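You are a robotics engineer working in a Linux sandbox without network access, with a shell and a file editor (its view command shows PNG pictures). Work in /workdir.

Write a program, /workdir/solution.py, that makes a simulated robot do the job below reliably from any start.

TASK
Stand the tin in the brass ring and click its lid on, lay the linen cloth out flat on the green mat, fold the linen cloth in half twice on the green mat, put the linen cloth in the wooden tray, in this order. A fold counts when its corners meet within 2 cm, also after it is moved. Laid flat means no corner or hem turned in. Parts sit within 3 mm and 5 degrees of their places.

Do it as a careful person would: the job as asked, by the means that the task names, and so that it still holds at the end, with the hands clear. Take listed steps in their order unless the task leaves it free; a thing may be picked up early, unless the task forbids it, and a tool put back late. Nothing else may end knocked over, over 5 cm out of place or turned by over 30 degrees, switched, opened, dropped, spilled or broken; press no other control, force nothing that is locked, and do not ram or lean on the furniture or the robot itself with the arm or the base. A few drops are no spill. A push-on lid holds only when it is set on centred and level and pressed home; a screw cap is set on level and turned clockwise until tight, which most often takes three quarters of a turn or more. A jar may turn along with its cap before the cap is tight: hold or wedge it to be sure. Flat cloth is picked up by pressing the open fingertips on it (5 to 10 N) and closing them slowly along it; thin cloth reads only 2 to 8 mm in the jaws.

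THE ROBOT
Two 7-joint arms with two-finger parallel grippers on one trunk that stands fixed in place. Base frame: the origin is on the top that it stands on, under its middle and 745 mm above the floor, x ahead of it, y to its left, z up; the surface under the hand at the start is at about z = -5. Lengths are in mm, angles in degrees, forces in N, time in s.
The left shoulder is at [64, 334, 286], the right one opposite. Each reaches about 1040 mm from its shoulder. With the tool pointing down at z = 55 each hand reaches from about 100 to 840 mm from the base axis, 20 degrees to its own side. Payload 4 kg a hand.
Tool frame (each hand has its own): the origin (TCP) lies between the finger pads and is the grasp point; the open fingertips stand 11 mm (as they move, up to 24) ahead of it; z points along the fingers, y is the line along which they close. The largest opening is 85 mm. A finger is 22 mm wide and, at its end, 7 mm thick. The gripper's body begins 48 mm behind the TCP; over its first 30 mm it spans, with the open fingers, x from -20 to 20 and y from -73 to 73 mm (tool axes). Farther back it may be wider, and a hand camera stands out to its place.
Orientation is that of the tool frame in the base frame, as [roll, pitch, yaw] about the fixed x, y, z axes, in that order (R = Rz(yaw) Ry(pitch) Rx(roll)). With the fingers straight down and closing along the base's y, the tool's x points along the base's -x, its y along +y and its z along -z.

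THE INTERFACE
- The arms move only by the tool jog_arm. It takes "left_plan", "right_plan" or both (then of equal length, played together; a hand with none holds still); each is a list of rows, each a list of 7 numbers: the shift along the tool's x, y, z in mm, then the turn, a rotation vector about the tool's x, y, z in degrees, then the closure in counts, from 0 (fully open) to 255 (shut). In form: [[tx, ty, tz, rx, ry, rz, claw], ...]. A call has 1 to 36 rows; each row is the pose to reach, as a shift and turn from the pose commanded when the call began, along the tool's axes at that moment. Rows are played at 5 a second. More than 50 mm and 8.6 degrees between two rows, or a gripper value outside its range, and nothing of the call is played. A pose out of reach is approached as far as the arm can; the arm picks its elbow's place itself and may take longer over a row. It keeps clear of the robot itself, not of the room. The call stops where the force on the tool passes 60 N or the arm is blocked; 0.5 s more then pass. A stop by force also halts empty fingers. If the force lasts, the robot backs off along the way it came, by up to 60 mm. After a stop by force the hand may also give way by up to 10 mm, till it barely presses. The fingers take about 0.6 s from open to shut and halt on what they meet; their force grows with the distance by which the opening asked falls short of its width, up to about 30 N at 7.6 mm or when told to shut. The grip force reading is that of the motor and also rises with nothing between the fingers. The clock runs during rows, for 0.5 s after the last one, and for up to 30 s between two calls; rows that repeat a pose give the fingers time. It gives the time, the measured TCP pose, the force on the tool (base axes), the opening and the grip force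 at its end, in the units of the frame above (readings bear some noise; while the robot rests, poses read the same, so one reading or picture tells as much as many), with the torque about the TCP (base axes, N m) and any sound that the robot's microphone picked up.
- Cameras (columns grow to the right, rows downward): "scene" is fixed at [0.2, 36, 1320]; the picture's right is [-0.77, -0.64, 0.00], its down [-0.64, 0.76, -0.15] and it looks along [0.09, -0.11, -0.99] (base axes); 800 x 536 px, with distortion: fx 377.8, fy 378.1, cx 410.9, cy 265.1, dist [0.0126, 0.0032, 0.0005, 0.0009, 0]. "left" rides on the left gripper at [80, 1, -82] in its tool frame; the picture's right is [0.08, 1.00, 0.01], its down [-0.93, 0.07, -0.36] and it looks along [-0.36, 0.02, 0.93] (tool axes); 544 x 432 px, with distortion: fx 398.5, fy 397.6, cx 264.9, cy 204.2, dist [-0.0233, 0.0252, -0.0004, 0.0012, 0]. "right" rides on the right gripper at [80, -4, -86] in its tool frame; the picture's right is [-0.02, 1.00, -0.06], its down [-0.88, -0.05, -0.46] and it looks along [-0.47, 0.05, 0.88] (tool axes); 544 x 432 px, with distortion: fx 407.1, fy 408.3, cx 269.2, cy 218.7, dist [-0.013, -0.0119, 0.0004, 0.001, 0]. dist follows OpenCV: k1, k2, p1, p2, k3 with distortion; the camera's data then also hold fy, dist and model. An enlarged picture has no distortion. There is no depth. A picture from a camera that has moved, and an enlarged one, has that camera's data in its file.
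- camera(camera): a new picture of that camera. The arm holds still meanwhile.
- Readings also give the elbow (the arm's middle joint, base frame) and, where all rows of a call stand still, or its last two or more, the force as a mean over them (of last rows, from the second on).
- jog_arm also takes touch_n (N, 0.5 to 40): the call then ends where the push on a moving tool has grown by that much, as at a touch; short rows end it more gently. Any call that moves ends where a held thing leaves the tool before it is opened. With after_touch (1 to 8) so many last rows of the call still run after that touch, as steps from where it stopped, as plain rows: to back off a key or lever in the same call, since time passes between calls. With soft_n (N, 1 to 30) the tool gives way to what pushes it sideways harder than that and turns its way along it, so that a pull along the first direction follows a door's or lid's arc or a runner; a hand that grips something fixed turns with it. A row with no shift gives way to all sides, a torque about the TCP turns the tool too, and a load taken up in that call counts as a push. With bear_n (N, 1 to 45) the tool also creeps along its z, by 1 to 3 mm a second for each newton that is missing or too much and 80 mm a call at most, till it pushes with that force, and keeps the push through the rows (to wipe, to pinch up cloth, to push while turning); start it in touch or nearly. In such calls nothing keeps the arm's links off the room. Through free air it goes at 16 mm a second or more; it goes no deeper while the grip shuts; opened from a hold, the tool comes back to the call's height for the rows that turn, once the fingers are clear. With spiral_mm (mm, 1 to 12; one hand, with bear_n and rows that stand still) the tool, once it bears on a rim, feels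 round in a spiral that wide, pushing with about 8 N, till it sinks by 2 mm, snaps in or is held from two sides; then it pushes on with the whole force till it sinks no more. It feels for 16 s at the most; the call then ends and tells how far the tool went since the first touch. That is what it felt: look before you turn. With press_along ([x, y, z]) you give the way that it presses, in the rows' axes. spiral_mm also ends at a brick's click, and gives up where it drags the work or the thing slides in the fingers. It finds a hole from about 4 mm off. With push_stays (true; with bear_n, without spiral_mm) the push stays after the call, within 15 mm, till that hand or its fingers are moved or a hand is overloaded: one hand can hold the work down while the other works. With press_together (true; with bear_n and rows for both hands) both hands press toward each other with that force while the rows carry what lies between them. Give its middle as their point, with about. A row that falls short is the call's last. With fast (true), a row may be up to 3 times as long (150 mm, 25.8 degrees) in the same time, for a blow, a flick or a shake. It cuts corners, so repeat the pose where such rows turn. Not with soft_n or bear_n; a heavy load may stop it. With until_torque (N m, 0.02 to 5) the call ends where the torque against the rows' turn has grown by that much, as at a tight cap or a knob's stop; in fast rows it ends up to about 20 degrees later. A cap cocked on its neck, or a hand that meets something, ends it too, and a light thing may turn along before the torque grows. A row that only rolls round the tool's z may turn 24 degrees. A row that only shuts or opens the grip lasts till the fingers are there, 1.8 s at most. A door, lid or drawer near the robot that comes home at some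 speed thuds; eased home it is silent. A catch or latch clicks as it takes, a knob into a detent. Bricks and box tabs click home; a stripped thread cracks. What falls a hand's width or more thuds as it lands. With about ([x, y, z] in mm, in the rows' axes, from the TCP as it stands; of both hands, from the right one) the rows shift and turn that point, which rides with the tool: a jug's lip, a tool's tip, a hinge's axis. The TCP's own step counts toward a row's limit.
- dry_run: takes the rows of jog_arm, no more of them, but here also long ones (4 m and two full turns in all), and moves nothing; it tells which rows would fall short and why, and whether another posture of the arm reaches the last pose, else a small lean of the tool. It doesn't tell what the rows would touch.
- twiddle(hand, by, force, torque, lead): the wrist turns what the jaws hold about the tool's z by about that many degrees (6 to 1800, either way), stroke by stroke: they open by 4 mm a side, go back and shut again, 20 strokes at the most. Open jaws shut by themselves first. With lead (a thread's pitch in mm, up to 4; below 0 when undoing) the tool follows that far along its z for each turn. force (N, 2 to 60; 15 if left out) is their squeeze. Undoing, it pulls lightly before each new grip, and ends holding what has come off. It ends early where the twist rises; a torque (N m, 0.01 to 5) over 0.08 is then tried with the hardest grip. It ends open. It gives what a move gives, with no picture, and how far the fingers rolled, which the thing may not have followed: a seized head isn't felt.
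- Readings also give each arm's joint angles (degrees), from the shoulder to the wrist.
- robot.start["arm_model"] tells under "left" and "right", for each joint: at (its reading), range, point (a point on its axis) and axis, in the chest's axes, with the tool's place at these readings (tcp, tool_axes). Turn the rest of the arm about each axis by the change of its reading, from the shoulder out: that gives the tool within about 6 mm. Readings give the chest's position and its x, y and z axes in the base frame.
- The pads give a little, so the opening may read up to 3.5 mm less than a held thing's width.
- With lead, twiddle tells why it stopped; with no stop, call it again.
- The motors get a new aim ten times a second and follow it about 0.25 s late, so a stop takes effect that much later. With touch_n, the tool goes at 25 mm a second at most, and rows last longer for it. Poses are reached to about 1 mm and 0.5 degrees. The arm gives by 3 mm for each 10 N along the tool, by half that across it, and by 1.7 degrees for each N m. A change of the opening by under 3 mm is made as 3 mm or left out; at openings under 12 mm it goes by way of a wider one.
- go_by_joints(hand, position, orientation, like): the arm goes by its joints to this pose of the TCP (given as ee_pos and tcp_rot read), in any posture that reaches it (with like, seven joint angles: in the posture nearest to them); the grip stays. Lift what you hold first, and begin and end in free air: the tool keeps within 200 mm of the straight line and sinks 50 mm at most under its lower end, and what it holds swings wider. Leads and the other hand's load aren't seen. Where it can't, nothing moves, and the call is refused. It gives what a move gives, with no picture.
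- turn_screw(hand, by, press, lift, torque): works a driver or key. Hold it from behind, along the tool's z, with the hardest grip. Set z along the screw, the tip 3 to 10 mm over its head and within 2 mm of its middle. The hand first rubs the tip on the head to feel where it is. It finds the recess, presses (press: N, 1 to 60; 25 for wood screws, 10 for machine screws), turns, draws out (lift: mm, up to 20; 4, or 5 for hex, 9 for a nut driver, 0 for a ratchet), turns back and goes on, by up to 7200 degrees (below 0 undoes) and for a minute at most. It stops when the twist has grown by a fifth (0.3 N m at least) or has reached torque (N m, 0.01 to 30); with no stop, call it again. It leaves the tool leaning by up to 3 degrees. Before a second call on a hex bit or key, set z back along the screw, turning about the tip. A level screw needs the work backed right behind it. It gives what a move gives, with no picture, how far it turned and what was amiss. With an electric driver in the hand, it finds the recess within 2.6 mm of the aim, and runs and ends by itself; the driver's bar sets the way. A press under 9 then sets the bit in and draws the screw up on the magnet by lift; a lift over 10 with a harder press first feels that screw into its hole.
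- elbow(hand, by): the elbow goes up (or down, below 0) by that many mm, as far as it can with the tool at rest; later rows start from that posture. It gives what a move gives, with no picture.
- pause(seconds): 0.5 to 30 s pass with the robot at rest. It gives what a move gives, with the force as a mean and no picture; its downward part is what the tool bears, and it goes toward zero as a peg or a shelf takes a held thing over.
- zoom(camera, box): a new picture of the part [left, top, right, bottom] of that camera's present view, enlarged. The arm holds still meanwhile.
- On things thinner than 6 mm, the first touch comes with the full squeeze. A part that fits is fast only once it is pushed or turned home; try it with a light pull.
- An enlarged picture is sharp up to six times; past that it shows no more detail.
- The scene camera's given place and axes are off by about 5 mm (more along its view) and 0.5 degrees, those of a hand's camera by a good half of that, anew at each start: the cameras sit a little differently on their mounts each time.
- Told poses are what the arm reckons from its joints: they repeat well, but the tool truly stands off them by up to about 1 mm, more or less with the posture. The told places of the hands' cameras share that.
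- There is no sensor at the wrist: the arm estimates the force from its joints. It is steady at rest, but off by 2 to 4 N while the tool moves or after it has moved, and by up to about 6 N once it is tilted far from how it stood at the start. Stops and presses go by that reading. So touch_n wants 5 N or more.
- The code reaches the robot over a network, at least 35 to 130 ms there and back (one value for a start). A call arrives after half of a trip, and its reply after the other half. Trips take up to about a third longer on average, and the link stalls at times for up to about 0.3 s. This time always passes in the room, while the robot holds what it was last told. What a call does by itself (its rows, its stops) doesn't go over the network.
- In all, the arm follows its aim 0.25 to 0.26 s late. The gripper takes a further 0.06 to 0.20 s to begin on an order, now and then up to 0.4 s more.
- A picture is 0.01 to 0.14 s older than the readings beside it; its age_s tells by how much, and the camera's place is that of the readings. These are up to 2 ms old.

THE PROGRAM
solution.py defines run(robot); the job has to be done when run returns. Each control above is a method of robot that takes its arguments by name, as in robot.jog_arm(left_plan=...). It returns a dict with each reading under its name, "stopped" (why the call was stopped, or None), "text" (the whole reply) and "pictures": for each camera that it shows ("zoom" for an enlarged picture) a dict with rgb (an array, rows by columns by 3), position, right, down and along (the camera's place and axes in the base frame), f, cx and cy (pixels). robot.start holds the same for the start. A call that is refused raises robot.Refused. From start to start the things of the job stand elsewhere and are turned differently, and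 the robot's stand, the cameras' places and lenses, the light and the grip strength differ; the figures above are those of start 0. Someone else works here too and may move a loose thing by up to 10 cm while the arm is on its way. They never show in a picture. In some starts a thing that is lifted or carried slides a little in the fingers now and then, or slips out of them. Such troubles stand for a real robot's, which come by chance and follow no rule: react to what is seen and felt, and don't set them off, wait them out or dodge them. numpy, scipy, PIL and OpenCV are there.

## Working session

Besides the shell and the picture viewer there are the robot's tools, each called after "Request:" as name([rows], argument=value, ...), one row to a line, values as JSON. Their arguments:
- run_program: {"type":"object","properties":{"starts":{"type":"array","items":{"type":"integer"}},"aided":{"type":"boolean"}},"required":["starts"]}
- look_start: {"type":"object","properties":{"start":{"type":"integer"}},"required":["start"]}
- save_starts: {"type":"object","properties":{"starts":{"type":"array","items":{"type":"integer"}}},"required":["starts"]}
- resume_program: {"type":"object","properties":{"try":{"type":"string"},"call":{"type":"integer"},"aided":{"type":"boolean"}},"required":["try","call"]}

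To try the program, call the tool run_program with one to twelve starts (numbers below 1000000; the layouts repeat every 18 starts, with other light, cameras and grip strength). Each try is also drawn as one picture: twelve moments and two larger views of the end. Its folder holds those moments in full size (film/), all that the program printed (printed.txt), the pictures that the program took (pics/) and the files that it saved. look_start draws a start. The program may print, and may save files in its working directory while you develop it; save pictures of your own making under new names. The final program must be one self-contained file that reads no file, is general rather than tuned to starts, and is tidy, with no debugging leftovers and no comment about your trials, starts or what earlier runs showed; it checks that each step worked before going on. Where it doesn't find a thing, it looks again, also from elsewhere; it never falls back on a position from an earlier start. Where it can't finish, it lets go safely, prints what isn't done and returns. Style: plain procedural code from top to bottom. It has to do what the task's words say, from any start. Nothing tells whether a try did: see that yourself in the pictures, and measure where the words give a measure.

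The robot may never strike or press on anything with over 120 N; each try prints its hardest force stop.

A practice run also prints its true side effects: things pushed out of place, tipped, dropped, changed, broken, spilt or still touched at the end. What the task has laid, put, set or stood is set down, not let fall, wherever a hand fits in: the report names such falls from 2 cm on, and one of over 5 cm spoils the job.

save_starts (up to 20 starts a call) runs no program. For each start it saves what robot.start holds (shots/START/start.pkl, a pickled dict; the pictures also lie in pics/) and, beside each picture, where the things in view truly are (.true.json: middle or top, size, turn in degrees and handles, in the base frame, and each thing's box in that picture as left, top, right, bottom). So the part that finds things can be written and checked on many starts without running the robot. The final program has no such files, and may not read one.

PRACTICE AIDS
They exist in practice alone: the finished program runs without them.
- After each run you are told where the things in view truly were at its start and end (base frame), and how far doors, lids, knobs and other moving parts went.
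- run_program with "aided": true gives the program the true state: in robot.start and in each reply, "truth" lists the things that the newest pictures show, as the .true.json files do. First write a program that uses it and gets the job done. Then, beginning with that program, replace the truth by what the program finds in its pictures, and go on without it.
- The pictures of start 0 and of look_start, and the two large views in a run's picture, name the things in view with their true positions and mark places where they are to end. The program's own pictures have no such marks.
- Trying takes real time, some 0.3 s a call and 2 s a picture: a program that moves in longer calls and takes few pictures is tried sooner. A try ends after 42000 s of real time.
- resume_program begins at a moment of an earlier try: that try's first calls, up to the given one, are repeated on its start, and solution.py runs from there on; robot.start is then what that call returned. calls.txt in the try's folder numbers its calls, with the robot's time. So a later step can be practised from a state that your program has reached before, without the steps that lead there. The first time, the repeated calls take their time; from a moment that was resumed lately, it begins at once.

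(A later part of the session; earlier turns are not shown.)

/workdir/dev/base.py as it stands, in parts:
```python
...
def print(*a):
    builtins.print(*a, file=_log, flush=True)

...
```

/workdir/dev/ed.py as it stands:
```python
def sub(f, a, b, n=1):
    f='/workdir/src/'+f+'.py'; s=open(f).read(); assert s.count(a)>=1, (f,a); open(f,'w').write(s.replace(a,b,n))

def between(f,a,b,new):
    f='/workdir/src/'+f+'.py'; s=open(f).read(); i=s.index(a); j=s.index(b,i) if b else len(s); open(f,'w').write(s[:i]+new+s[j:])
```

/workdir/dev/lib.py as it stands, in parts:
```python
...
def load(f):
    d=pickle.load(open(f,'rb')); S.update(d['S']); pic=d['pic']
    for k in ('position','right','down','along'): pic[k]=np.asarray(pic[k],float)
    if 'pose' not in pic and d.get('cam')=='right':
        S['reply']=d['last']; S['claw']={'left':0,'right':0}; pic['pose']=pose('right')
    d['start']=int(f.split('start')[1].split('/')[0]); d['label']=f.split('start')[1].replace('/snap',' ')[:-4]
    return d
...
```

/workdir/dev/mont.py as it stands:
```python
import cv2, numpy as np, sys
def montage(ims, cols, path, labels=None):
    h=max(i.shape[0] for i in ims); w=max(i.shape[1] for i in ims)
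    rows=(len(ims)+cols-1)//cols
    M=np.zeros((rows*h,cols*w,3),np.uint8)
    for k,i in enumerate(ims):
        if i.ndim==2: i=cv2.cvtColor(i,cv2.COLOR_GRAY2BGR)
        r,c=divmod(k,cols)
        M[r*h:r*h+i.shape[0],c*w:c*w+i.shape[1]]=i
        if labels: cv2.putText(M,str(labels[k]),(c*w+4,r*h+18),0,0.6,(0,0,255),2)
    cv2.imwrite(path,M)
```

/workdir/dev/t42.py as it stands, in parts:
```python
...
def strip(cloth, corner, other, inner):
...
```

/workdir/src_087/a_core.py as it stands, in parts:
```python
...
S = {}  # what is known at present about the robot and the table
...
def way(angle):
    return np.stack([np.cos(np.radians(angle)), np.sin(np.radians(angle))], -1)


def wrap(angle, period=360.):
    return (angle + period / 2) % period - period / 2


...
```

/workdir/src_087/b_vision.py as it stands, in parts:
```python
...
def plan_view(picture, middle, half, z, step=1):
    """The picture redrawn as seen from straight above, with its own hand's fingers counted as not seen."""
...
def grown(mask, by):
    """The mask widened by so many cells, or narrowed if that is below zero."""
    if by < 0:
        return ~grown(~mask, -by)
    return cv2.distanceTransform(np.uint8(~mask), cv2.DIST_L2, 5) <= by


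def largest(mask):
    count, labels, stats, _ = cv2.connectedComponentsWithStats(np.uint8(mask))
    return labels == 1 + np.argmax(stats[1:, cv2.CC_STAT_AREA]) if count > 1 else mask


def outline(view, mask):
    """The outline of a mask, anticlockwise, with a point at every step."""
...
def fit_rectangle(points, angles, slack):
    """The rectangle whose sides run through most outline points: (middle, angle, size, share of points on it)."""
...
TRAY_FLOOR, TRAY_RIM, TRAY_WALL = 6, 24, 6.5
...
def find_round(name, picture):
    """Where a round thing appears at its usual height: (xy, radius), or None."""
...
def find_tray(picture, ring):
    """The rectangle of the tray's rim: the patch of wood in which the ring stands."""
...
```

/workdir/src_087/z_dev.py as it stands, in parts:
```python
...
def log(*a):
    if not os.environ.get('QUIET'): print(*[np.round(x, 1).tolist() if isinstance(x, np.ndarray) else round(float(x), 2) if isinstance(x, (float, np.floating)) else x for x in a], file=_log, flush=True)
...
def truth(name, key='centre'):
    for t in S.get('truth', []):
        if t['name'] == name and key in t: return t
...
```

View /workdir/out/m1.png

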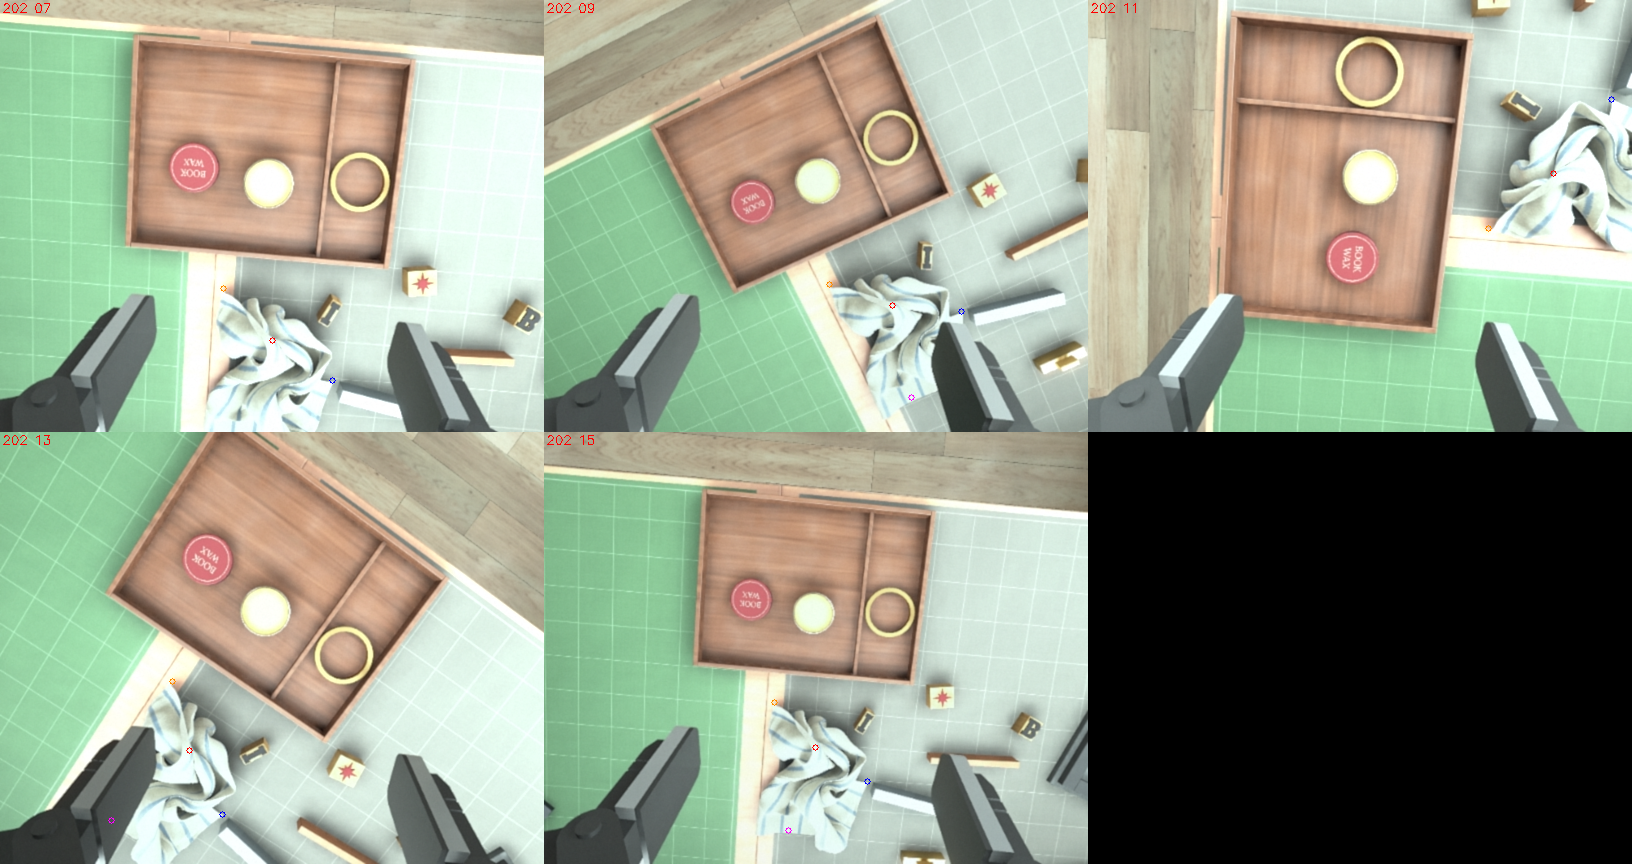

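```bash
cd /workdir/dev && cat > e32.py <<'E'
from ed import sub, between
between('b_vision','def find_tray(','\n\n# ---' if 0 else None,'''def find_tray(picture, ring):
    """The rectangle of the tray's rim, or None. It is the patch of wood in which the ring stands."""
    view = plan_view(picture, ring, 340, S['z0'] + TRAY_RIM)
    tint = view['colour'] @ np.float32([[1, 0], [-1, 1], [0, -1]])
    away = np.linalg.norm(view['grid'] - ring, axis=-1)
    wood = np.median(tint[(away > 40) & (away < 60)], axis=0)
    best = .45, None
    for tolerance in (.2, .16, .12, .09):
        mask = view['seen'] & ((np.linalg.norm((tint - wood) * [1, .6], axis=-1) < tolerance) | (tint[..., 0] > wood[0]))
        mask = largest(grown(grown(ndimage.binary_fill_holes(grown(mask, 2) | (away < 38)), -52), 50))
        if mask.sum() < 30000:
            continue
        middle, angle, size, share = fit_rectangle(outline(view, mask), np.arange(0, 90, .5), 1.5)
        if size[0] < size[1]:
            angle, size = angle + 90, size[::-1]
        if way(angle) @ (middle - ring) < 0:
            angle += 180
        ring_to_end = size[0] / 2 - way(angle) @ (middle - ring)
        log('    tray', tolerance, middle.round(), angle, size, round(share, 2), round(ring_to_end))
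        if share > best[0] and 30 < ring_to_end < 56 and 1.2 < size[0] / size[1] < 1.42:
            best = share, (middle, angle, size)
    return best[1]


''')
E
python3 e32.py; cat > t47.py <<'E'
import os; os.environ['QUIET']='1'
import lib,re
from lib import *
L=[]
lib.log=lambda *a: L.append(a) if a[0].strip()=='tray' else None
for r in sum([sorted(glob.glob(f'/workdir/runs/{p}_*')) for p in sys.argv[1].split(',')],[]):
    last=None; k=0
    for l in open(r+'/log.txt'):
        if l.startswith('  snap'): n=int(l.split()[1])
        if l.startswith('    round'): name=' '.join(l.split()[1:-1])
        if l.startswith('    tray') and n!=last:
            last=n; k+=1
            if k>2: continue
            d=load(f'{r}/snap{n:02d}.pkl'); S.setdefault('clearest',{}); ring=find_round(name,d['pic']); L.clear()
            t=find_tray(d['pic'],ring[0]); T=truth('wooden tray')
            print(d['label'],' '.join('%.2f:%dx%d/%.2f'%(a[1],*a[4],a[5]) for a in L),'=>',None if t is None else ((t[0]-T['centre'][:2]).round(),round(wrap(t[1]-T['yaw'])),t[2]-T['size'][:2]))
E
python3 t47.py 087,079,078
```

```text
198 07 0.20:295x227/0.70 0.16:294x226/0.72 0.12:294x225/0.73 0.09:293x224/0.74 => (array([-0., -0.]), 0, array([-4., -3.]))
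198 21 0.20:296x228/0.70 0.16:294x226/0.73 0.12:293x225/0.73 0.09:293x223/0.71 => (array([-1.,  0.]), 0, array([-3., -1.]))
199 07 0.20:319x244/0.57 0.16:319x243/0.60 0.12:317x242/0.62 0.09:317x241/0.62 => (array([-1., -1.]), 0, array([-2., -4.]))
199 21 0.20:319x246/0.64 0.16:319x245/0.68 0.12:318x243/0.68 0.09:317x242/0.69 => (array([-0., -1.]), 0, array([-2., -3.]))
200 07 0.20:321x246/0.73 0.16:320x245/0.75 0.12:319x245/0.74 0.09:319x243/0.72 => (array([-0.,  1.]), 0, array([1., 0.]))
200 24 0.20:321x246/0.69 0.16:320x245/0.72 0.12:319x244/0.73 0.09:318x243/0.73 => (array([-1.,  1.]), 0, array([-1., -2.]))
201 07 0.20:299x228/0.52 0.16:298x228/0.54 0.12:296x228/0.60 0.09:294x227/0.59 => (array([-1.,  2.]), 0, array([-4., -2.]))
201 21 0.20:299x228/0.53 0.16:298x238/0.54 0.12:297x227/0.62 0.09:296x226/0.62 => (array([-1.,  1.]), 0, array([-4., -4.]))
202 07 0.20:318x295/0.55 0.16:316x294/0.58 0.12:316x257/0.67 0.09:315x255/0.65 => (array([6., 6.]), 0, array([-1., 14.]))
202 09 0.20:353x318/0.49 0.16:326x317/0.57 0.12:315x257/0.61 0.09:314x240/0.67 => (array([1., 1.]), 0, array([-3., -3.]))
203 07 0.20:277x213/0.59 0.16:275x212/0.65 0.12:275x211/0.69 0.09:274x210/0.70 => (array([0., 1.]), 0, array([-5., -4.]))
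203 21 0.20:277x213/0.58 0.16:275x212/0.66 0.12:275x210/0.68 0.09:274x210/0.69 => (array([0., 1.]), 0, array([-5., -4.]))
204 07 0.20:306x236/0.62 0.16:305x235/0.61 0.12:305x233/0.64 0.09:304x233/0.70 => (array([ 0., -0.]), -1, array([-3., -2.]))
204 21 0.20:306x236/0.62 0.16:306x235/0.62 0.12:305x234/0.64 0.09:303x233/0.67 => (array([ 1., -0.]), 0, array([-4., -2.]))
205 07 0.20:296x227/0.51 0.16:295x250/0.51 0.12:294x225/0.65 0.09:293x224/0.68 => (array([0., 0.]), 0, array([-4., -4.]))
205 09 0.20:296x227/0.39 0.16:295x226/0.62 0.12:294x226/0.65 0.09:292x224/0.66 => (array([0., 0.]), 0, array([-5., -4.]))
206 07 0.20:299x229/0.66 0.16:298x228/0.74 0.12:297x226/0.74 0.09:296x226/0.72 => (array([-1.,  1.]), 0, array([-1., -1.]))
206 25 0.20:298x229/0.65 0.16:298x228/0.72 0.12:297x226/0.71 0.09:296x226/0.76 => (array([-1.,  2.]), 0, array([-3., -3.]))
207 07 0.20:298x229/0.68 0.16:297x228/0.70 0.12:296x226/0.70 0.09:294x225/0.69 => (array([-1., -1.]), 0, array([-3., -2.]))
207 16 0.20:298x230/0.67 0.16:297x228/0.68 0.12:295x226/0.69 0.09:294x226/0.68 => (array([-1., -0.]), 0, array([-5., -4.]))
208 07 0.20:311x238/0.56 0.16:310x237/0.58 0.12:308x236/0.60 0.09:308x236/0.67 => (array([1., 1.]), 0, array([-2., -2.]))
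208 21 0.20:310x237/0.54 0.16:309x237/0.56 0.12:308x242/0.61 0.09:307x237/0.66 => (array([1., 1.]), 0, array([-3., -1.]))
209 07 0.20:299x247/0.54 0.16:298x246/0.55 0.12:297x228/0.63 0.09:297x227/0.63 => (array([1., 0.]), 0, array([-3., -2.]))
209 21 0.20:298x247/0.53 0.16:298x247/0.56 0.12:297x228/0.64 0.09:296x228/0.60 => (array([1., 0.]), 0, array([-3., -2.]))
180 07 0.20:299x266/0.51 0.16:297x229/0.56 0.12:296x227/0.61 0.09:295x227/0.62 => (array([0., 2.]), 0, array([-2.,  0.]))
180 25 0.20:299x264/0.54 0.16:297x242/0.51 0.12:297x228/0.58 0.09:295x227/0.63 => (array([0., 1.]), 0, array([-2.,  0.]))
182 07 0.20:319x245/0.57 0.16:318x244/0.59 0.12:318x243/0.59 0.09:316x243/0.61 => (array([0., 2.]), 0, array([-3., -2.]))
182 25 0.20:319x244/0.55 0.16:318x244/0.53 0.12:317x242/0.55 0.09:316x242/0.55 => (array([0., 1.]), 0, array([-3., -3.]))
183 07 0.20:299x251/0.57 0.16:298x229/0.62 0.12:297x228/0.71 0.09:296x226/0.71 => (array([1., 2.]), 0, array([-4., -4.]))
183 25 0.20:298x252/0.57 0.16:298x229/0.59 0.12:297x228/0.69 0.09:296x226/0.72 => (array([1., 2.]), 0, array([-4., -4.]))
185 07 0.20:278x214/0.59 0.16:277x213/0.66 0.12:277x212/0.72 0.09:276x211/0.71 => (array([-1.,  1.]), 0, array([-2., -2.]))
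185 21 0.20:278x214/0.59 0.16:278x213/0.66 0.12:277x212/0.71 0.09:276x211/0.73 => (array([-1.,  1.]), 0, array([-3., -3.]))
186 07 0.20:305x234/0.71 0.16:304x233/0.75 0.12:303x232/0.73 0.09:303x231/0.71 => (array([-0.,  0.]), 0, array([-3., -2.]))
186 21 0.20:305x234/0.72 0.16:304x233/0.71 0.12:303x232/0.74 0.09:303x231/0.71 => (array([-0.,  0.]), 0, array([-4., -3.]))
187 07 0.20:297x228/0.64 0.16:295x227/0.69 0.12:295x225/0.68 0.09:294x224/0.69 => (array([-0., -0.]), 0, array([-2., -1.]))
187 21 0.20:296x228/0.64 0.16:295x227/0.69 0.12:295x225/0.70 0.09:293x224/0.69 => (array([-0.,  1.]), 0, array([-2., -3.]))
188 07 0.20:297x230/0.63 0.16:297x228/0.65 0.12:294x226/0.65 0.09:293x225/0.66 => (array([-0.,  0.]), 0, array([-6., -4.]))
188 21 0.20:297x229/0.62 0.16:296x228/0.65 0.12:295x226/0.67 0.09:293x225/0.67 => (array([0., 1.]), 0, array([-6., -4.]))
190 07 0.20:297x228/0.63 0.16:297x227/0.60 0.12:295x220/0.61 0.09:293x219/0.66 => (array([-3., -0.]), 0, array([ -7., -11.]))
192 07 0.20:299x229/0.67 0.16:297x228/0.65 0.12:296x226/0.65 0.09:294x224/0.64 => (array([2., 0.]), 0, array([-1., -1.]))
192 21 0.20:297x229/0.65 0.16:297x226/0.65 0.12:295x225/0.62 0.09:294x222/0.56 => (array([2., 0.]), 0, array([-3., -1.]))
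193 07 0.20:313x241/0.71 0.16:312x239/0.72 0.12:310x237/0.69 0.09:308x236/0.67 => (array([-0.,  1.]), 0, array([-3., -2.]))
193 21 0.20:313x240/0.73 0.16:312x239/0.71 0.12:310x237/0.72 0.09:309x235/0.70 => (array([0., 1.]), 0, array([-2., -1.]))
195 07 0.20:300x231/0.70 0.16:299x229/0.72 0.12:298x228/0.72 0.09:297x227/0.69 => (array([1., 2.]), 0, array([-4., -3.]))
195 21 0.20:300x234/0.64 0.16:300x231/0.71 0.12:298x229/0.73 0.09:298x227/0.69 => (array([1., 2.]), 0, array([-5., -3.]))
197 07 0.20:284x218/0.66 0.16:283x218/0.69 0.12:281x216/0.69 0.09:280x215/0.69 => (array([-0.,  1.]), 0, array([-6., -4.]))
197 21 0.20:284x218/0.65 0.16:282x217/0.67 0.12:280x216/0.66 0.09:279x215/0.66 => (array([-0.,  0.]), 1, array([-4., -2.]))
145 07 0.20:320x246/0.69 0.16:319x245/0.68 0.12:317x243/0.64 0.09:315x241/0.63 => (array([0., 1.]), 0, array([1., 1.]))
145 21 0.20:320x246/0.69 0.16:319x245/0.67 0.12:316x242/0.65 0.09:314x240/0.64 => (array([0., 1.]), 0, array([1., 1.]))
148 07 0.20:317x244/0.75 0.16:317x242/0.73 0.12:316x242/0.73 0.09:315x240/0.72 => (array([-0.,  1.]), 0, array([0., 1.]))
148 25 0.20:317x244/0.74 0.16:316x243/0.73 0.12:316x242/0.73 0.09:314x240/0.69 => (array([-0.,  1.]), 0, array([0., 1.]))
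162 07 0.20:305x295/0.47 0.16:294x241/0.52 0.12:293x225/0.58 0.09:293x224/0.62 => (array([1., 1.]), 0, array([-4., -3.]))
162 21 0.20:303x295/0.46 0.16:295x243/0.51 0.12:293x225/0.59 0.09:293x224/0.62 => (array([ 1., -0.]), 0, array([-4., -3.]))
165 07 0.20:299x231/0.61 0.16:297x229/0.61 0.12:297x227/0.64 0.09:295x226/0.61 => (array([1., 1.]), 0, array([-3., -3.]))
165 21 0.20:299x230/0.62 0.16:298x228/0.63 0.12:296x227/0.63 0.09:296x225/0.62 => (array([1., 1.]), 0, array([-4., -3.]))
167 07 0.20:277x214/0.58 0.16:277x213/0.64 0.12:276x212/0.69 0.09:275x211/0.69 => (array([0., 0.]), 0, array([-4., -3.]))
167 21 0.20:278x214/0.57 0.16:277x213/0.65 0.12:275x212/0.69 0.09:274x210/0.71 => (array([ 1., -0.]), 0, array([-5., -4.]))
168 07 0.20:311x240/0.63 0.16:311x239/0.72 0.12:310x238/0.73 0.09:308x236/0.74 => (array([-0.,  2.]), 0, array([1., 1.]))
168 21 0.20:311x240/0.66 0.16:310x239/0.72 0.12:309x237/0.72 0.09:308x236/0.72 => (array([0., 1.]), 0, array([3., 4.]))
170 07 0.20:298x289/0.46 0.16:297x228/0.58 0.12:297x227/0.56 0.09:295x227/0.61 => (array([-0.,  1.]), 0, array([-4., -2.]))
170 21 0.20:299x283/0.48 0.16:297x228/0.59 0.12:297x227/0.58 0.09:295x227/0.62 => (array([0., 0.]), 0, array([-4., -2.]))
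172 07 0.20:311x291/0.58 0.16:310x237/0.58 0.12:309x235/0.60 0.09:307x244/0.60 => (array([-0.,  0.]), 0, array([-1., -3.]))
172 21 0.20:310x292/0.59 0.16:309x291/0.62 0.12:308x244/0.59 0.09:307x234/0.59 => (array([1., 1.]), 0, array([-3., -4.]))
174 07 0.20:299x230/0.62 0.16:298x229/0.62 0.12:296x228/0.62 0.09:296x226/0.61 => (array([0., 0.]), 0, array([-1.,  0.]))
174 21 0.20:299x230/0.62 0.16:298x229/0.62 0.12:296x227/0.62 0.09:296x226/0.61 => (array([0., 1.]), 0, array([-4., -3.]))
175 07 0.20:315x241/0.68 0.16:314x241/0.69 0.12:312x239/0.69 0.09:311x238/0.67 => (array([-0.,  0.]), 0, array([-1.,  0.]))
175 21 0.20:314x241/0.73 0.16:313x241/0.70 0.12:311x238/0.67 0.09:310x237/0.68 => (array([0., 0.]), 0, array([-1.,  0.]))
177 07 0.20:304x232/0.74 0.16:303x231/0.73 0.12:302x229/0.71 0.09:300x228/0.68 => (array([0., 1.]), 0, array([1., 0.]))
177 21 0.20:304x233/0.73 0.16:303x231/0.74 0.12:302x230/0.73 0.09:301x228/0.71 => (array([-0.,  1.]), 0, array([ 0., -1.]))
179 07 0.20:286x220/0.65 0.16:285x220/0.67 0.12:285x218/0.69 0.09:283x217/0.68 => (array([-0., -0.]), 0, array([-1., -1.]))
179 21 0.20:287x221/0.64 0.16:285x220/0.68 0.12:285x218/0.71 0.09:284x218/0.70 => (array([0., 0.]), 0, array([-1., -1.]))
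```

```bash
cd /workdir/dev && cat > e33.py <<'E'
from ed import sub, between
sub('b_vision','''    best = .45, None
    for tolerance in (.2, .16, .12, .09):''','''    for tolerance in (.16, .12, .09, .07, .2):''')
sub('b_vision','''        if share > best[0] and 30 < ring_to_end < 56 and 1.2 < size[0] / size[1] < 1.42:
            best = share, (middle, angle, size)
    return best[1]''','''        if share > .4 and 30 < ring_to_end < 56 and 1.26 < size[0] / size[1] < 1.35:
            return middle, angle, size
    return None''')
E
python3 e33.py; python3 t47.py 087,079,078,063,055 | awk '{s=$0; sub(/.*=>/,"",s); gsub(/array|[()\[\] ]/,"",s); printf "%s %s %d: %s; ", $1,$2,gsub(/x/,"x"),s}'
```

```text
198 07 1: -0.,-0.,0,-3.,-1.; 198 21 1: -1.,0.,0,-3.,-1.; 199 07 1: -1.,-1.,0,0.,-2.; 199 21 1: -0.,-1.,0,0.,0.; 200 07 1: -0.,1.,0,1.,0.; 200 24 1: -1.,1.,0,1.,0.; 201 07 1: -1.,1.,0,-2.,-2.; 201 21 2: -1.,0.,0,-3.,-3.; 202 07 4: 1.,2.,0,-4.,-4.; 202 09 3: 1.,1.,0,-3.,-3.; 203 07 1: 0.,1.,0,-4.,-2.; 203 21 1: 1.,1.,0,-4.,-2.; 204 07 1: -0.,-1.,0,-2.,0.; 204 21 1: 0.,-1.,0,-1.,0.; 205 07 2: 0.,-0.,0,-3.,-3.; 205 09 1: 0.,-0.,0,-2.,-2.; 206 07 1: -1.,1.,0,-1.,-1.; 206 25 1: -1.,1.,0,-1.,-1.; 207 07 1: -1.,-1.,0,-3.,-2.; 207 16 1: -1.,-1.,0,-3.,-2.; 208 07 1: -0.,0.,0,0.,-1.; 208 21 1: -0.,0.,0,-1.,-1.; 209 07 2: 1.,0.,0,-3.,-2.; 209 21 2: 1.,0.,0,-3.,-2.; 180 07 1: 0.,1.,0,0.,2.; 180 25 2: 1.,0.,0,0.,1.; 182 07 1: 0.,1.,0,-1.,-1.; 182 25 1: 1.,1.,0,-1.,-1.; 183 07 1: 1.,2.,0,-2.,-1.; 183 25 1: 1.,2.,0,-2.,-1.; 185 07 1: -0.,1.,0,-2.,-1.; 185 21 1: -1.,1.,0,-1.,-1.; 186 07 1: -0.,0.,0,-3.,-2.; 186 21 1: -1.,0.,0,-3.,-2.; 187 07 1: -0.,-0.,0,-2.,-1.; 187 21 1: -0.,1.,0,-2.,-1.; 188 07 1: 0.,-1.,0,-2.,-1.; 188 21 1: 1.,0.,0,-3.,-1.; 190 07 1: -0.,1.,0,-3.,-3.; 192 07 1: 1.,1.,0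,-3.,-2.; 192 21 1: 2.,0.,0,-3.,-4.; 193 07 1: -0.,1.,0,-3.,-2.; 193 21 1: 1.,1.,0,-3.,-2.; 195 07 1: 1.,2.,0,-4.,-3.; 195 21 1: 1.,2.,0,-3.,-1.; 197 07 1: -0.,0.,1,-3.,-1.; 197 21 1: -0.,0.,1,-4.,-2.; 145 07 1: 0.,1.,0,0.,0.; 145 21 1: 0.,2.,0,0.,0.; 148 07 1: -0.,1.,0,0.,-1.; 148 25 1: -0.,1.,0,-1.,0.; 162 07 2: 1.,1.,0,-4.,-2.; 162 21 2: 1.,-1.,0,-4.,-2.; 165 07 1: 1.,1.,0,-3.,-1.; 165 21 1: 2.,1.,0,-2.,-2.; 167 07 1: 1.,0.,0,-2.,-1.; 167 21 1: 1.,0.,0,-2.,-1.; 168 07 1: 0.,1.,0,4.,4.; 168 21 1: 0.,1.,0,3.,4.; 170 07 1: -0.,0.,0,-2.,-1.; 170 21 1: -0.,0.,0,-2.,-1.; 172 07 1: -0.,-0.,0,0.,-1.; 172 21 2: 4.,3.,0,-2.,6.; 174 07 1: -0.,0.,0,-2.,-1.; 174 21 1: 0.,0.,0,-2.,-1.; 175 07 1: -0.,0.,0,-1.,0.; 175 21 1: -0.,1.,0,-2.,0.; 177 07 1: 0.,2.,0,0.,-1.; 177 21 1: -0.,1.,0,0.,-1.; 179 07 1: -0.,-1.,0,-1.,1.; 179 21 1: 0.,-0.,0,-1.,1.; 144 07 1: 1.,0.,0,-3.,-1.; 144 21 1: 0.,-0.,0,-3.,-1.; 145 07 1: -0.,1.,0,-1.,-1.; 146 07 1: 0.,1.,0,-3.,-3.; 146 21 1: -0.,1.,0,-4.,-3.; 147 07 2: 1.,1.,0,-4.,-2.; 147 21 2: 0.,1.,0,-3.,-2.; 148 07 1: -1.,1.,0,0.,0.; 150 07 1: 2.,1.,-1,-3.,0.; 150 21 1: 2.,1.,0,-2.,-1.; 151 07 1: -1.,-0.,0,-4.,-3.; 151 21 1: -1.,-0.,0,-4.,-4.; 153 07 1: -0.,-0.,0,-3.,-2.; 153 21 1: -0.,-0.,0,-4.,-3.; 155 07 1: 0.,0.,0,-3.,-1.; 155 21 1: -0.,0.,0,-3.,-1.; 158 07 2: 0.,-2.,0,-2.,-2.; 158 21 2: 1.,-1.,0,-2.,-2.; 160 07 1: -0.,-0.,0,-2.,0.; 160 21 1: -0.,-0.,0,-2.,-1.; 161 07 1: 0.,0.,0,-2.,-1.; 161 21 1: -0.,0.,0,-1.,-1.; 126 07 1: 0.,2.,0,-3.,-1.; 126 21 1: 1.,2.,0,-3.,-1.; 128 07 1: -0.,0.,0,-5.,-4.; 128 21 1: 0.,0.,0,-5.,-4.; 129 07 1: 1.,0.,0,-1.,0.; 129 21 1: 1.,1.,0,-1.,-1.; 132 07 1: -2.,-4.,2,-1.,-8.; 132 21 5: None; 133 07 1: -0.,1.,0,-1.,-2.; 133 21 1: 0.,1.,0,-1.,-1.; 134 07 1: -0.,-0.,0,-1.,0.; 134 21 1: -0.,-0.,0,0.,1.; 136 07 1: 0.,0.,0,-3.,-2.;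 136 21 1: 1.,0.,0,-4.,-2.; 138 07 1: -1.,1.,0,1.,2.; 138 21 1: -0.,1.,0,1.,2.; 140 07 1: 0.,0.,0,-1.,-1.; 140 16 1: 0.,1.,0,-1.,-1.; 141 07 1: 3.,2.,0,-2.,-2.; 141 21 1: 2.,1.,0,-2.,-1.; 142 07 1: 0.,0.,0,-4.,-2.; 142 17 1: 0.,0.,0,-3.,-2.; 143 07 1: 1.,2.,0,-2.,-1.; 143 21 1: 1.,1.,0,-2.,-1.; 
```

```bash
cd /workdir/dev && cat t35.py t37.py && python3 t37.py 087 one,two,tray && python3 t35.py '087*206 087*209 087*198#2 087*207' 330 flat,one,two,slid,tray 5
```

```text
# t35.py runs : per attempt a row of plan views: flat, fold1, fold2, slid, tray (with true corners)
import os; os.environ['QUIET']='1'
from lib import *
ims=[]; W=int(sys.argv[2]); stages=sys.argv[3].split(',')
def pv(r,n,R,lab):
    d=load(f'{r}/snap{n:02d}.pkl'); T=truth('linen cloth'); c=np.array(T['centre'][:2]); t=np.linspace(-R,R,W)
    col,_=sample(d['pic'],c+t[None,:,None]*-S['u']+t[:,None,None]*-S['v'],S['z0']+6); im=np.exp(col)-8
    im=np.uint8(np.clip((np.maximum(im,0)/np.percentile(im,97,axis=(0,1)))**2*250,0,255))[...,::-1].copy()
    for p in T['own_corners']: cv2.circle(im,(int((R-(p[:2]-c)@S['u'])*W/2/R),int((R-(p[:2]-c)@S['v'])*W/2/R)),2,(0,0,255),1)
    cv2.putText(im,d['label']+' '+lab+' G%s z %s'%(log_gap(R<150),[round(p[2]-S['z0']) for p in T['own_corners']]),(2,12),0,.42,(0,0,255),1); return im
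for part in sys.argv[1].split():
  pat,_,which=part.partition('#')
  for r in sorted(glob.glob(f'/workdir/runs/{pat}')):
    L=open(r+'/log.txt').read().split('\n'); k=0
    for i,l in enumerate(L):
        nx=lambda:int([x for x in L[i:] if x.startswith('  snap')][0].split()[1])
        k+=l.startswith('FOLD1')
        if which and str(k) not in which: continue
        if l.startswith('FOLD1') and 'flat' in stages: ims.append(pv(r,nx()-1,200,'flat'))
        for s,key,R in (('one','FOLD1',200),('two','FOLD2',110),('slid','pushed',110),('tray','TRAY',110)):
            if l.startswith(key) and s in stages: ims.append(pv(r,nx(),R,s))
montage(ims,int(sys.argv[4]),'/workdir/out/m1.png')
# layer corner offsets (L1 bottom .. L4 top) per stage
import glob,sys,re,numpy as np
np.set_printoptions(linewidth=200,suppress=True)
R={'one':[],'two':[],'slid':[],'tray':[]}
for r in sum([sorted(glob.glob(f'/workdir/runs/{p}_*')) for p in sys.argv[1].split(',')],[]):
    tag=None; order=None
    for l in open(r+'/log.txt'):
        if l.startswith('FOLD1'): order=[np.argmax(P[:,:2]@d) for d in ([-1,1],[-1,-1],[1,-1],[1,1])]; tag='one'
        elif l.startswith('FOLD2'): tag='two'
        elif l.startswith('pushed'): tag='slid'
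        elif l.startswith('TRAY'): tag='tray'
        elif l.startswith('CLOTH'):
            P=np.array(eval(l[l.index('[['):]),float)
            if tag and order:
                Q=P[order].copy()
                if tag in('slid','tray'): Q[:,:2]=np.stack([Q[:,1],-Q[:,0]],-1)
                G=np.linalg.norm(Q[:,None]-Q,axis=-1).max(); G2=np.linalg.norm(Q[:,None,:2]-Q[:,:2],axis=-1).max()
                row=np.r_[Q[0]-Q[1],Q[3]-Q[2],(Q[2]+Q[3]-Q[0]-Q[1])/2,G,G2]; R[tag].append(row)
                if tag in sys.argv[2]: print(r[-12:],tag.ljust(4),'L1-L2 %3d %3d %3d | L4-L3 %3d %3d %3d | top-low %3d %3d %3d | G %d %d'%tuple(row))
            tag=None
for k,v in R.items():
    v=np.array(v); m=np.median(v,0); print(k,len(v),'median',m.round(1),'\n     mad',(1.48*np.median(abs(v-m),0)).round(1))
087_start198 one  L1-L2 -18   0  -6 | L4-L3  -3   2 -19 | top-low  -4 331   7 | G 332 332
087_start198 one  L1-L2   0   4  -4 | L4-L3 -19   0 -15 | top-low -21 324  -6 | G 327 327
087_start198 two  L1-L2   0   4  -4 | L4-L3 -18   5   3 | top-low  -5   6  15 | G 24 18
087_start198 tray L1-L2   2   3  -6 | L4-L3 -13   4   3 | top-low  -5   3   8 | G 18 13
087_start199 one  L1-L2  -3  -2 -11 | L4-L3 -19  -2   1 | top-low -21 329   2 | G 331 331
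087_start199 two  L1-L2  -2  -1  -1 | L4-L3 -17   5   1 | top-low -16   1   4 | G 26 26
087_start199 one  L1-L2  -4  -6   0 | L4-L3  -5   0   2 | top-low -17 330 -11 | G 333 333
087_start199 two  L1-L2  -6  -5   0 | L4-L3  -2   6  -6 | top-low  -2   0  13 | G 17 7
087_start199 tray L1-L2  -4  -3  -1 | L4-L3  -1   6  -3 | top-low  -3  -1  10 | G 13 7
087_start200 one  L1-L2  -2  -6   0 | L4-L3  -3   0  -7 | top-low -13 331  -5 | G 334 334
087_start200 two  L1-L2  -3  -6   0 | L4-L3  -4   2   1 | top-low -11  -4   5 | G 17 16
087_start200 tray L1-L2   2  -6   0 | L4-L3  -1   3   1 | top-low  -8  -5   1 | G 12 12
087_start201 one  L1-L2  -5   1  -6 | L4-L3  -9   6  -4 | top-low -15 335  -5 | G 339 339
087_start201 two  L1-L2  -4   4  -6 | L4-L3  -5  -5   0 | top-low   2   4   3 | G 10 9
087_start201 tray L1-L2  -3   4  -4 | L4-L3  -3  -3   0 | top-low   0   5   2 | G 9 9
087_start203 one  L1-L2  -1   3  -8 | L4-L3  -8   0  -7 | top-low -12 331  -2 | G 333 333
087_start203 one  L1-L2 -15 -11   2 | L4-L3  -5  -4  -8 | top-low  -6 323  -8 | G 331 331
087_start203 one  L1-L2 -24   4  15 | L4-L3  -7  -4  -7 | top-low   0 325  -7 | G 329 329
087_start204 one  L1-L2  -2   2  -2 | L4-L3  -9   0  -1 | top-low -21 327 -17 | G 329 329
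087_start204 two  L1-L2   0   2  -1 | L4-L3  -9   2   1 | top-low   0   3   5 | G 9 9
087_start204 tray L1-L2   1   1  -1 | L4-L3  -6  12  -2 | top-low   0   7   4 | G 14 14
087_start204 one  L1-L2  -2  -4  -4 | L4-L3  -2  -5  -4 | top-low -15 329 -10 | G 334 334
087_start204 two  L1-L2  -4   3  -7 | L4-L3  -3   6   1 | top-low -10   4   3 | G 16 16
087_start204 one  L1-L2   0   1  -1 | L4-L3  -4  -2  -9 | top-low -19 332  -8 | G 334 334
087_start205 one  L1-L2   0   0  -1 | L4-L3  -7   3 -11 | top-low -14 332   3 | G 334 334
087_start205 two  L1-L2   1   1  -1 | L4-L3  -6   0   3 | top-low   0  -1   2 | G 6 6
087_start205 tray L1-L2   1  -1  -1 | L4-L3  -5   2   1 | top-low  -3   0   2 | G 7 6
087_start206 one  L1-L2 -22  22   0 | L4-L3 -13   2 -15 | top-low  -7 327  -2 | G 340 339
087_start206 two  L1-L2 -23  22   0 | L4-L3 -14   1   3 | top-low   3 -11   2 | G 31 31
087_start206 tray L1-L2 -17  25   0 | L4-L3 -14   5   3 | top-low   2 -11   3 | G 31 31
087_start207 one  L1-L2 -17   2   0 | L4-L3 -14  -7  -3 | top-low  -6 323 -10 | G 328 328
087_start207 two  L1-L2 -16   1   0 | L4-L3 -11  13   1 | top-low   4   5   9 | G 20 18
087_start207 tray L1-L2 -14   2  -1 | L4-L3  -9  14  -1 | top-low   0   5   9 | G 18 17
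087_start208 one  L1-L2  -4  -4  -1 | L4-L3  -8   0  -6 | top-low -15 331   0 | G 333 333
087_start208 two  L1-L2  -3  -3  -2 | L4-L3 -12   6   2 | top-low  -8   2   9 | G 18 16
087_start208 tray L1-L2   0  -2  -2 | L4-L3  -4  11   2 | top-low  -5   5   6 | G 16 13
087_start209 one  L1-L2  -1   8   0 | L4-L3  -8  -7 -17 | top-low -11 327  -7 | G 335 335
087_start209 two  L1-L2  -1   8  -2 | L4-L3  -8  15  14 | top-low   0   7  11 | G 25 19
087_start209 tray L1-L2  -1   5  -1 | L4-L3  -6  14  12 | top-low  -1   7   7 | G 21 17
one 17 median [ -3.    1.   -1.   -8.    0.   -7.  -14.5 329.5  -6.5 333.6 333.4] 
     mad [3.  4.4 1.5 4.4 3.  5.9 6.7 3.7 5.9 2.2 2.5]
two 12 median [-3.   1.5 -1.  -8.5  5.   1.  -1.2  2.8  5.2 18.  16.6] 
     mad [ 3.7  3.7  1.5  5.9  4.4  1.5  6.3  3.3  4.4 10.5  7.5]
slid 10 median [-3.   1.  -1.5 -4.   6.   3.   1.8  4.2  7.5 19.1 15. ] 
     mad [3.  5.2 5.2 3.  7.4 5.2 5.2 5.2 6.3 8.3 5.9]
tray 10 median [-0.5  1.5 -1.  -5.5  5.5  1.  -2.2  4.2  5.2 15.2 13.7] 
     mad [3.7 4.4 0.7 4.4 6.7 3.  4.1 4.8 4.8 5.3 5.4]
```

View /workdir/out/m1.png

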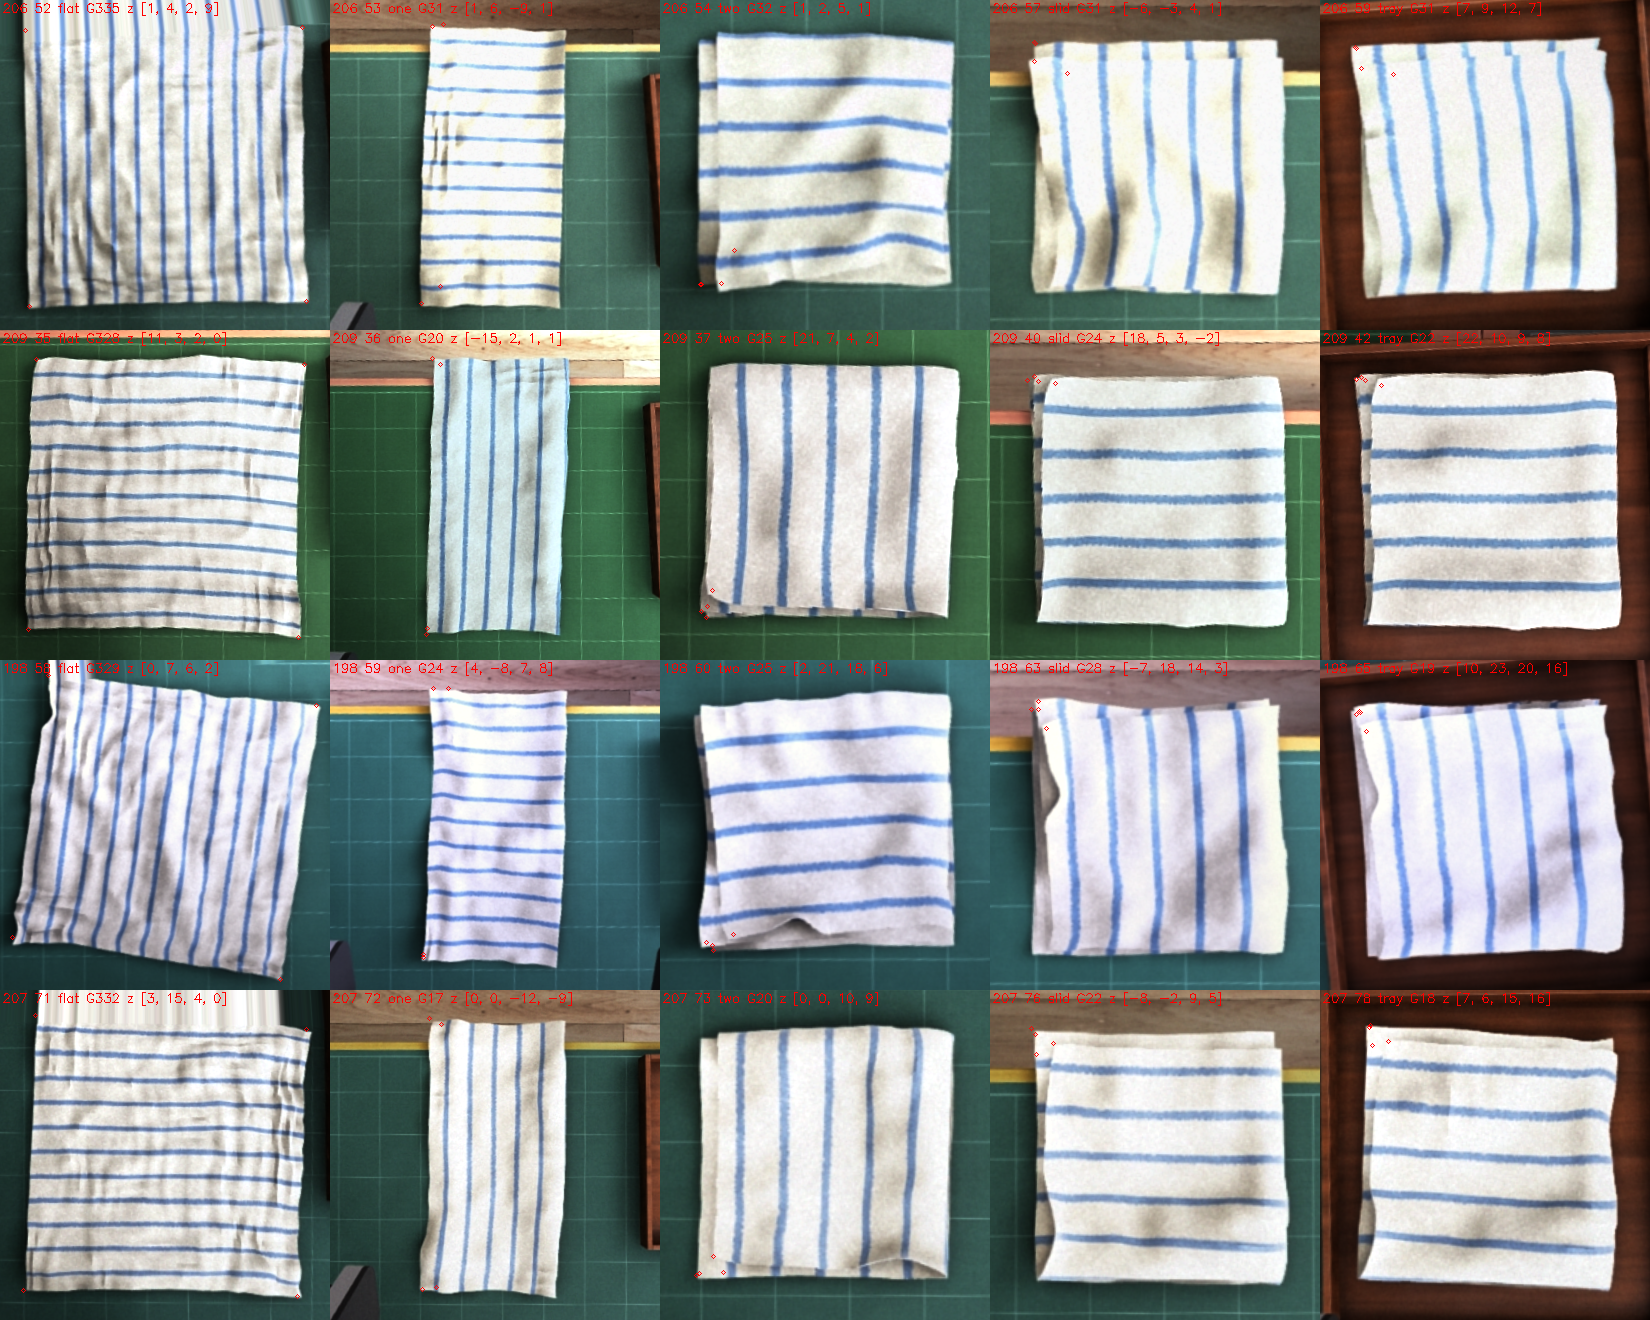

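```bash
cd /workdir/dev && grep -n "loses a little\|way(axis + 90) \*" ../src_0*/f_fold.py | cut -c1-170; for r in 053,055 063 078 079 087; do echo == $r; python3 t37.py $r one | grep ' one ' | awk '{a=a" "$4"/"$5; b=b" "$9"/"$10} END{print "L1-L2",a; print "L4-L3",b}'; done
```

```text
../src_045/f_fold.py:153:    middle = front.mean(0) + way(axis + 90) * flap
../src_045/f_fold.py:176:    carry([at(middle, axis, 25, 0, 10), at(middle + way(axis + 90) * 50, axis, half + 15, 0, 10)], 18)
../src_053/f_fold.py:129:    middle = (left + right) / 2 + way(axis + 90) * 2.3  # the half that comes to lie underneath loses a little in the fold
../src_055/f_fold.py:129:    middle = (left + right) / 2 + way(axis + 90) * 4.5  # the half that comes to lie underneath loses a little in the fold
../src_058/f_fold.py:129:    middle = (left + right) / 2 + way(axis + 90) * 2.3  # the half that comes to lie underneath loses a little in the fold
../src_063/f_fold.py:129:    middle = (left + right) / 2 + way(axis + 90) * 2.3  # the half that comes to lie underneath loses a little in the fold
../src_078/f_fold.py:129:    middle = (left + right) / 2 + way(axis + 90) * 2.3  # the half that comes to lie underneath loses a little in the fold
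../src_079/f_fold.py:129:    middle = (left + right) / 2 + way(axis + 90) * 4.8  # the half that comes to lie underneath loses a little in the fold
../src_087/f_fold.py:143:    middle = (left + right) / 2 + way(axis + 90) * 3.5  # the half that comes to lie underneath loses a little in the fold
== 053,055
L1-L2  0/13 -3/5 -2/2 -1/9 -4/-10 -9/-2 -4/-3 -14/12 -3/-8 2/12 -7/-12 -6/-5 12/6 6/9 -1/10 -3/-7 -5/-5 -11/-16 -14/-12
L4-L3  -5/18 -12/0 -6/7 -2/13 -2/-6 -6/-5 -8/-5 -6/-9 -11/9 -15/26 -4/-14 -5/-7 -7/5 -8/-1 -12/3 -3/-7 -1/-4 -8/-7 -26/-4
== 063
L1-L2  -9/-2 -11/5 -5/-5 -1/-4 -2/-5 -5/0 -7/-2 -3/-1 -16/-8 -5/-1 -4/0 -5/4 -3/-1
L4-L3  -11/0 -4/-5 -3/5 -5/7 -5/5 -1/5 -10/-1 -6/1 -2/-5 -17/1 -6/-5 -2/1 -5/-5
== 078
L1-L2  -2/-18 -24/15 1/-1 -9/-4 -4/5 -4/2 -6/-1 -12/-5 1/-4 -7/-6 -7/0 -6/2 -5/6 -16/-4 -6/-7 -14/-6 -7/-9 -8/-2 -2/1 -1/-13 -1/0 -3/7 -6/2 -8/4 0/2 -1/4
L4-L3  -5/-3 -13/-4 -9/-4 -1/-6 -2/-6 -5/1 -5/0 -5/-4 -1/-5 -1/-2 -6/-3 0/-3 -13/0 -6/-2 -5/4 -9/1 -2/2 -6/-3 -6/5 -5/-5 -15/5 -9/9 3/-4 4/-5 -3/1 -11/5
== 079
L1-L2  -36/-2 -3/2 -6/-5 -1/-6 -6/-3 1/2 -4/-5 -12/-5 -2/2 -19/20 -5/-4 -8/-5 -2/0 0/0 -8/4 -6/-4 1/2 0/0 -12/-2
L4-L3  -32/-8 -4/0 -2/0 -5/0 -18/1 -18/-2 -2/-1 2/-5 -6/-2 -6/10 -6/-6 -3/-2 2/1 -8/9 -12/4 -2/-1 -3/1 -6/-2 -7/-6
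== 087
L1-L2  -18/0 0/4 -3/-2 -4/-6 -2/-6 -5/1 -1/3 -15/-11 -24/4 -2/2 -2/-4 0/1 0/0 -22/22 -17/2 -4/-4 -1/8
L4-L3  -3/2 -19/0 -19/-2 -5/0 -3/0 -9/6 -8/0 -5/-4 -7/-4 -9/0 -2/-5 -4/-2 -7/3 -13/2 -14/-7 -8/0 -8/-7
```

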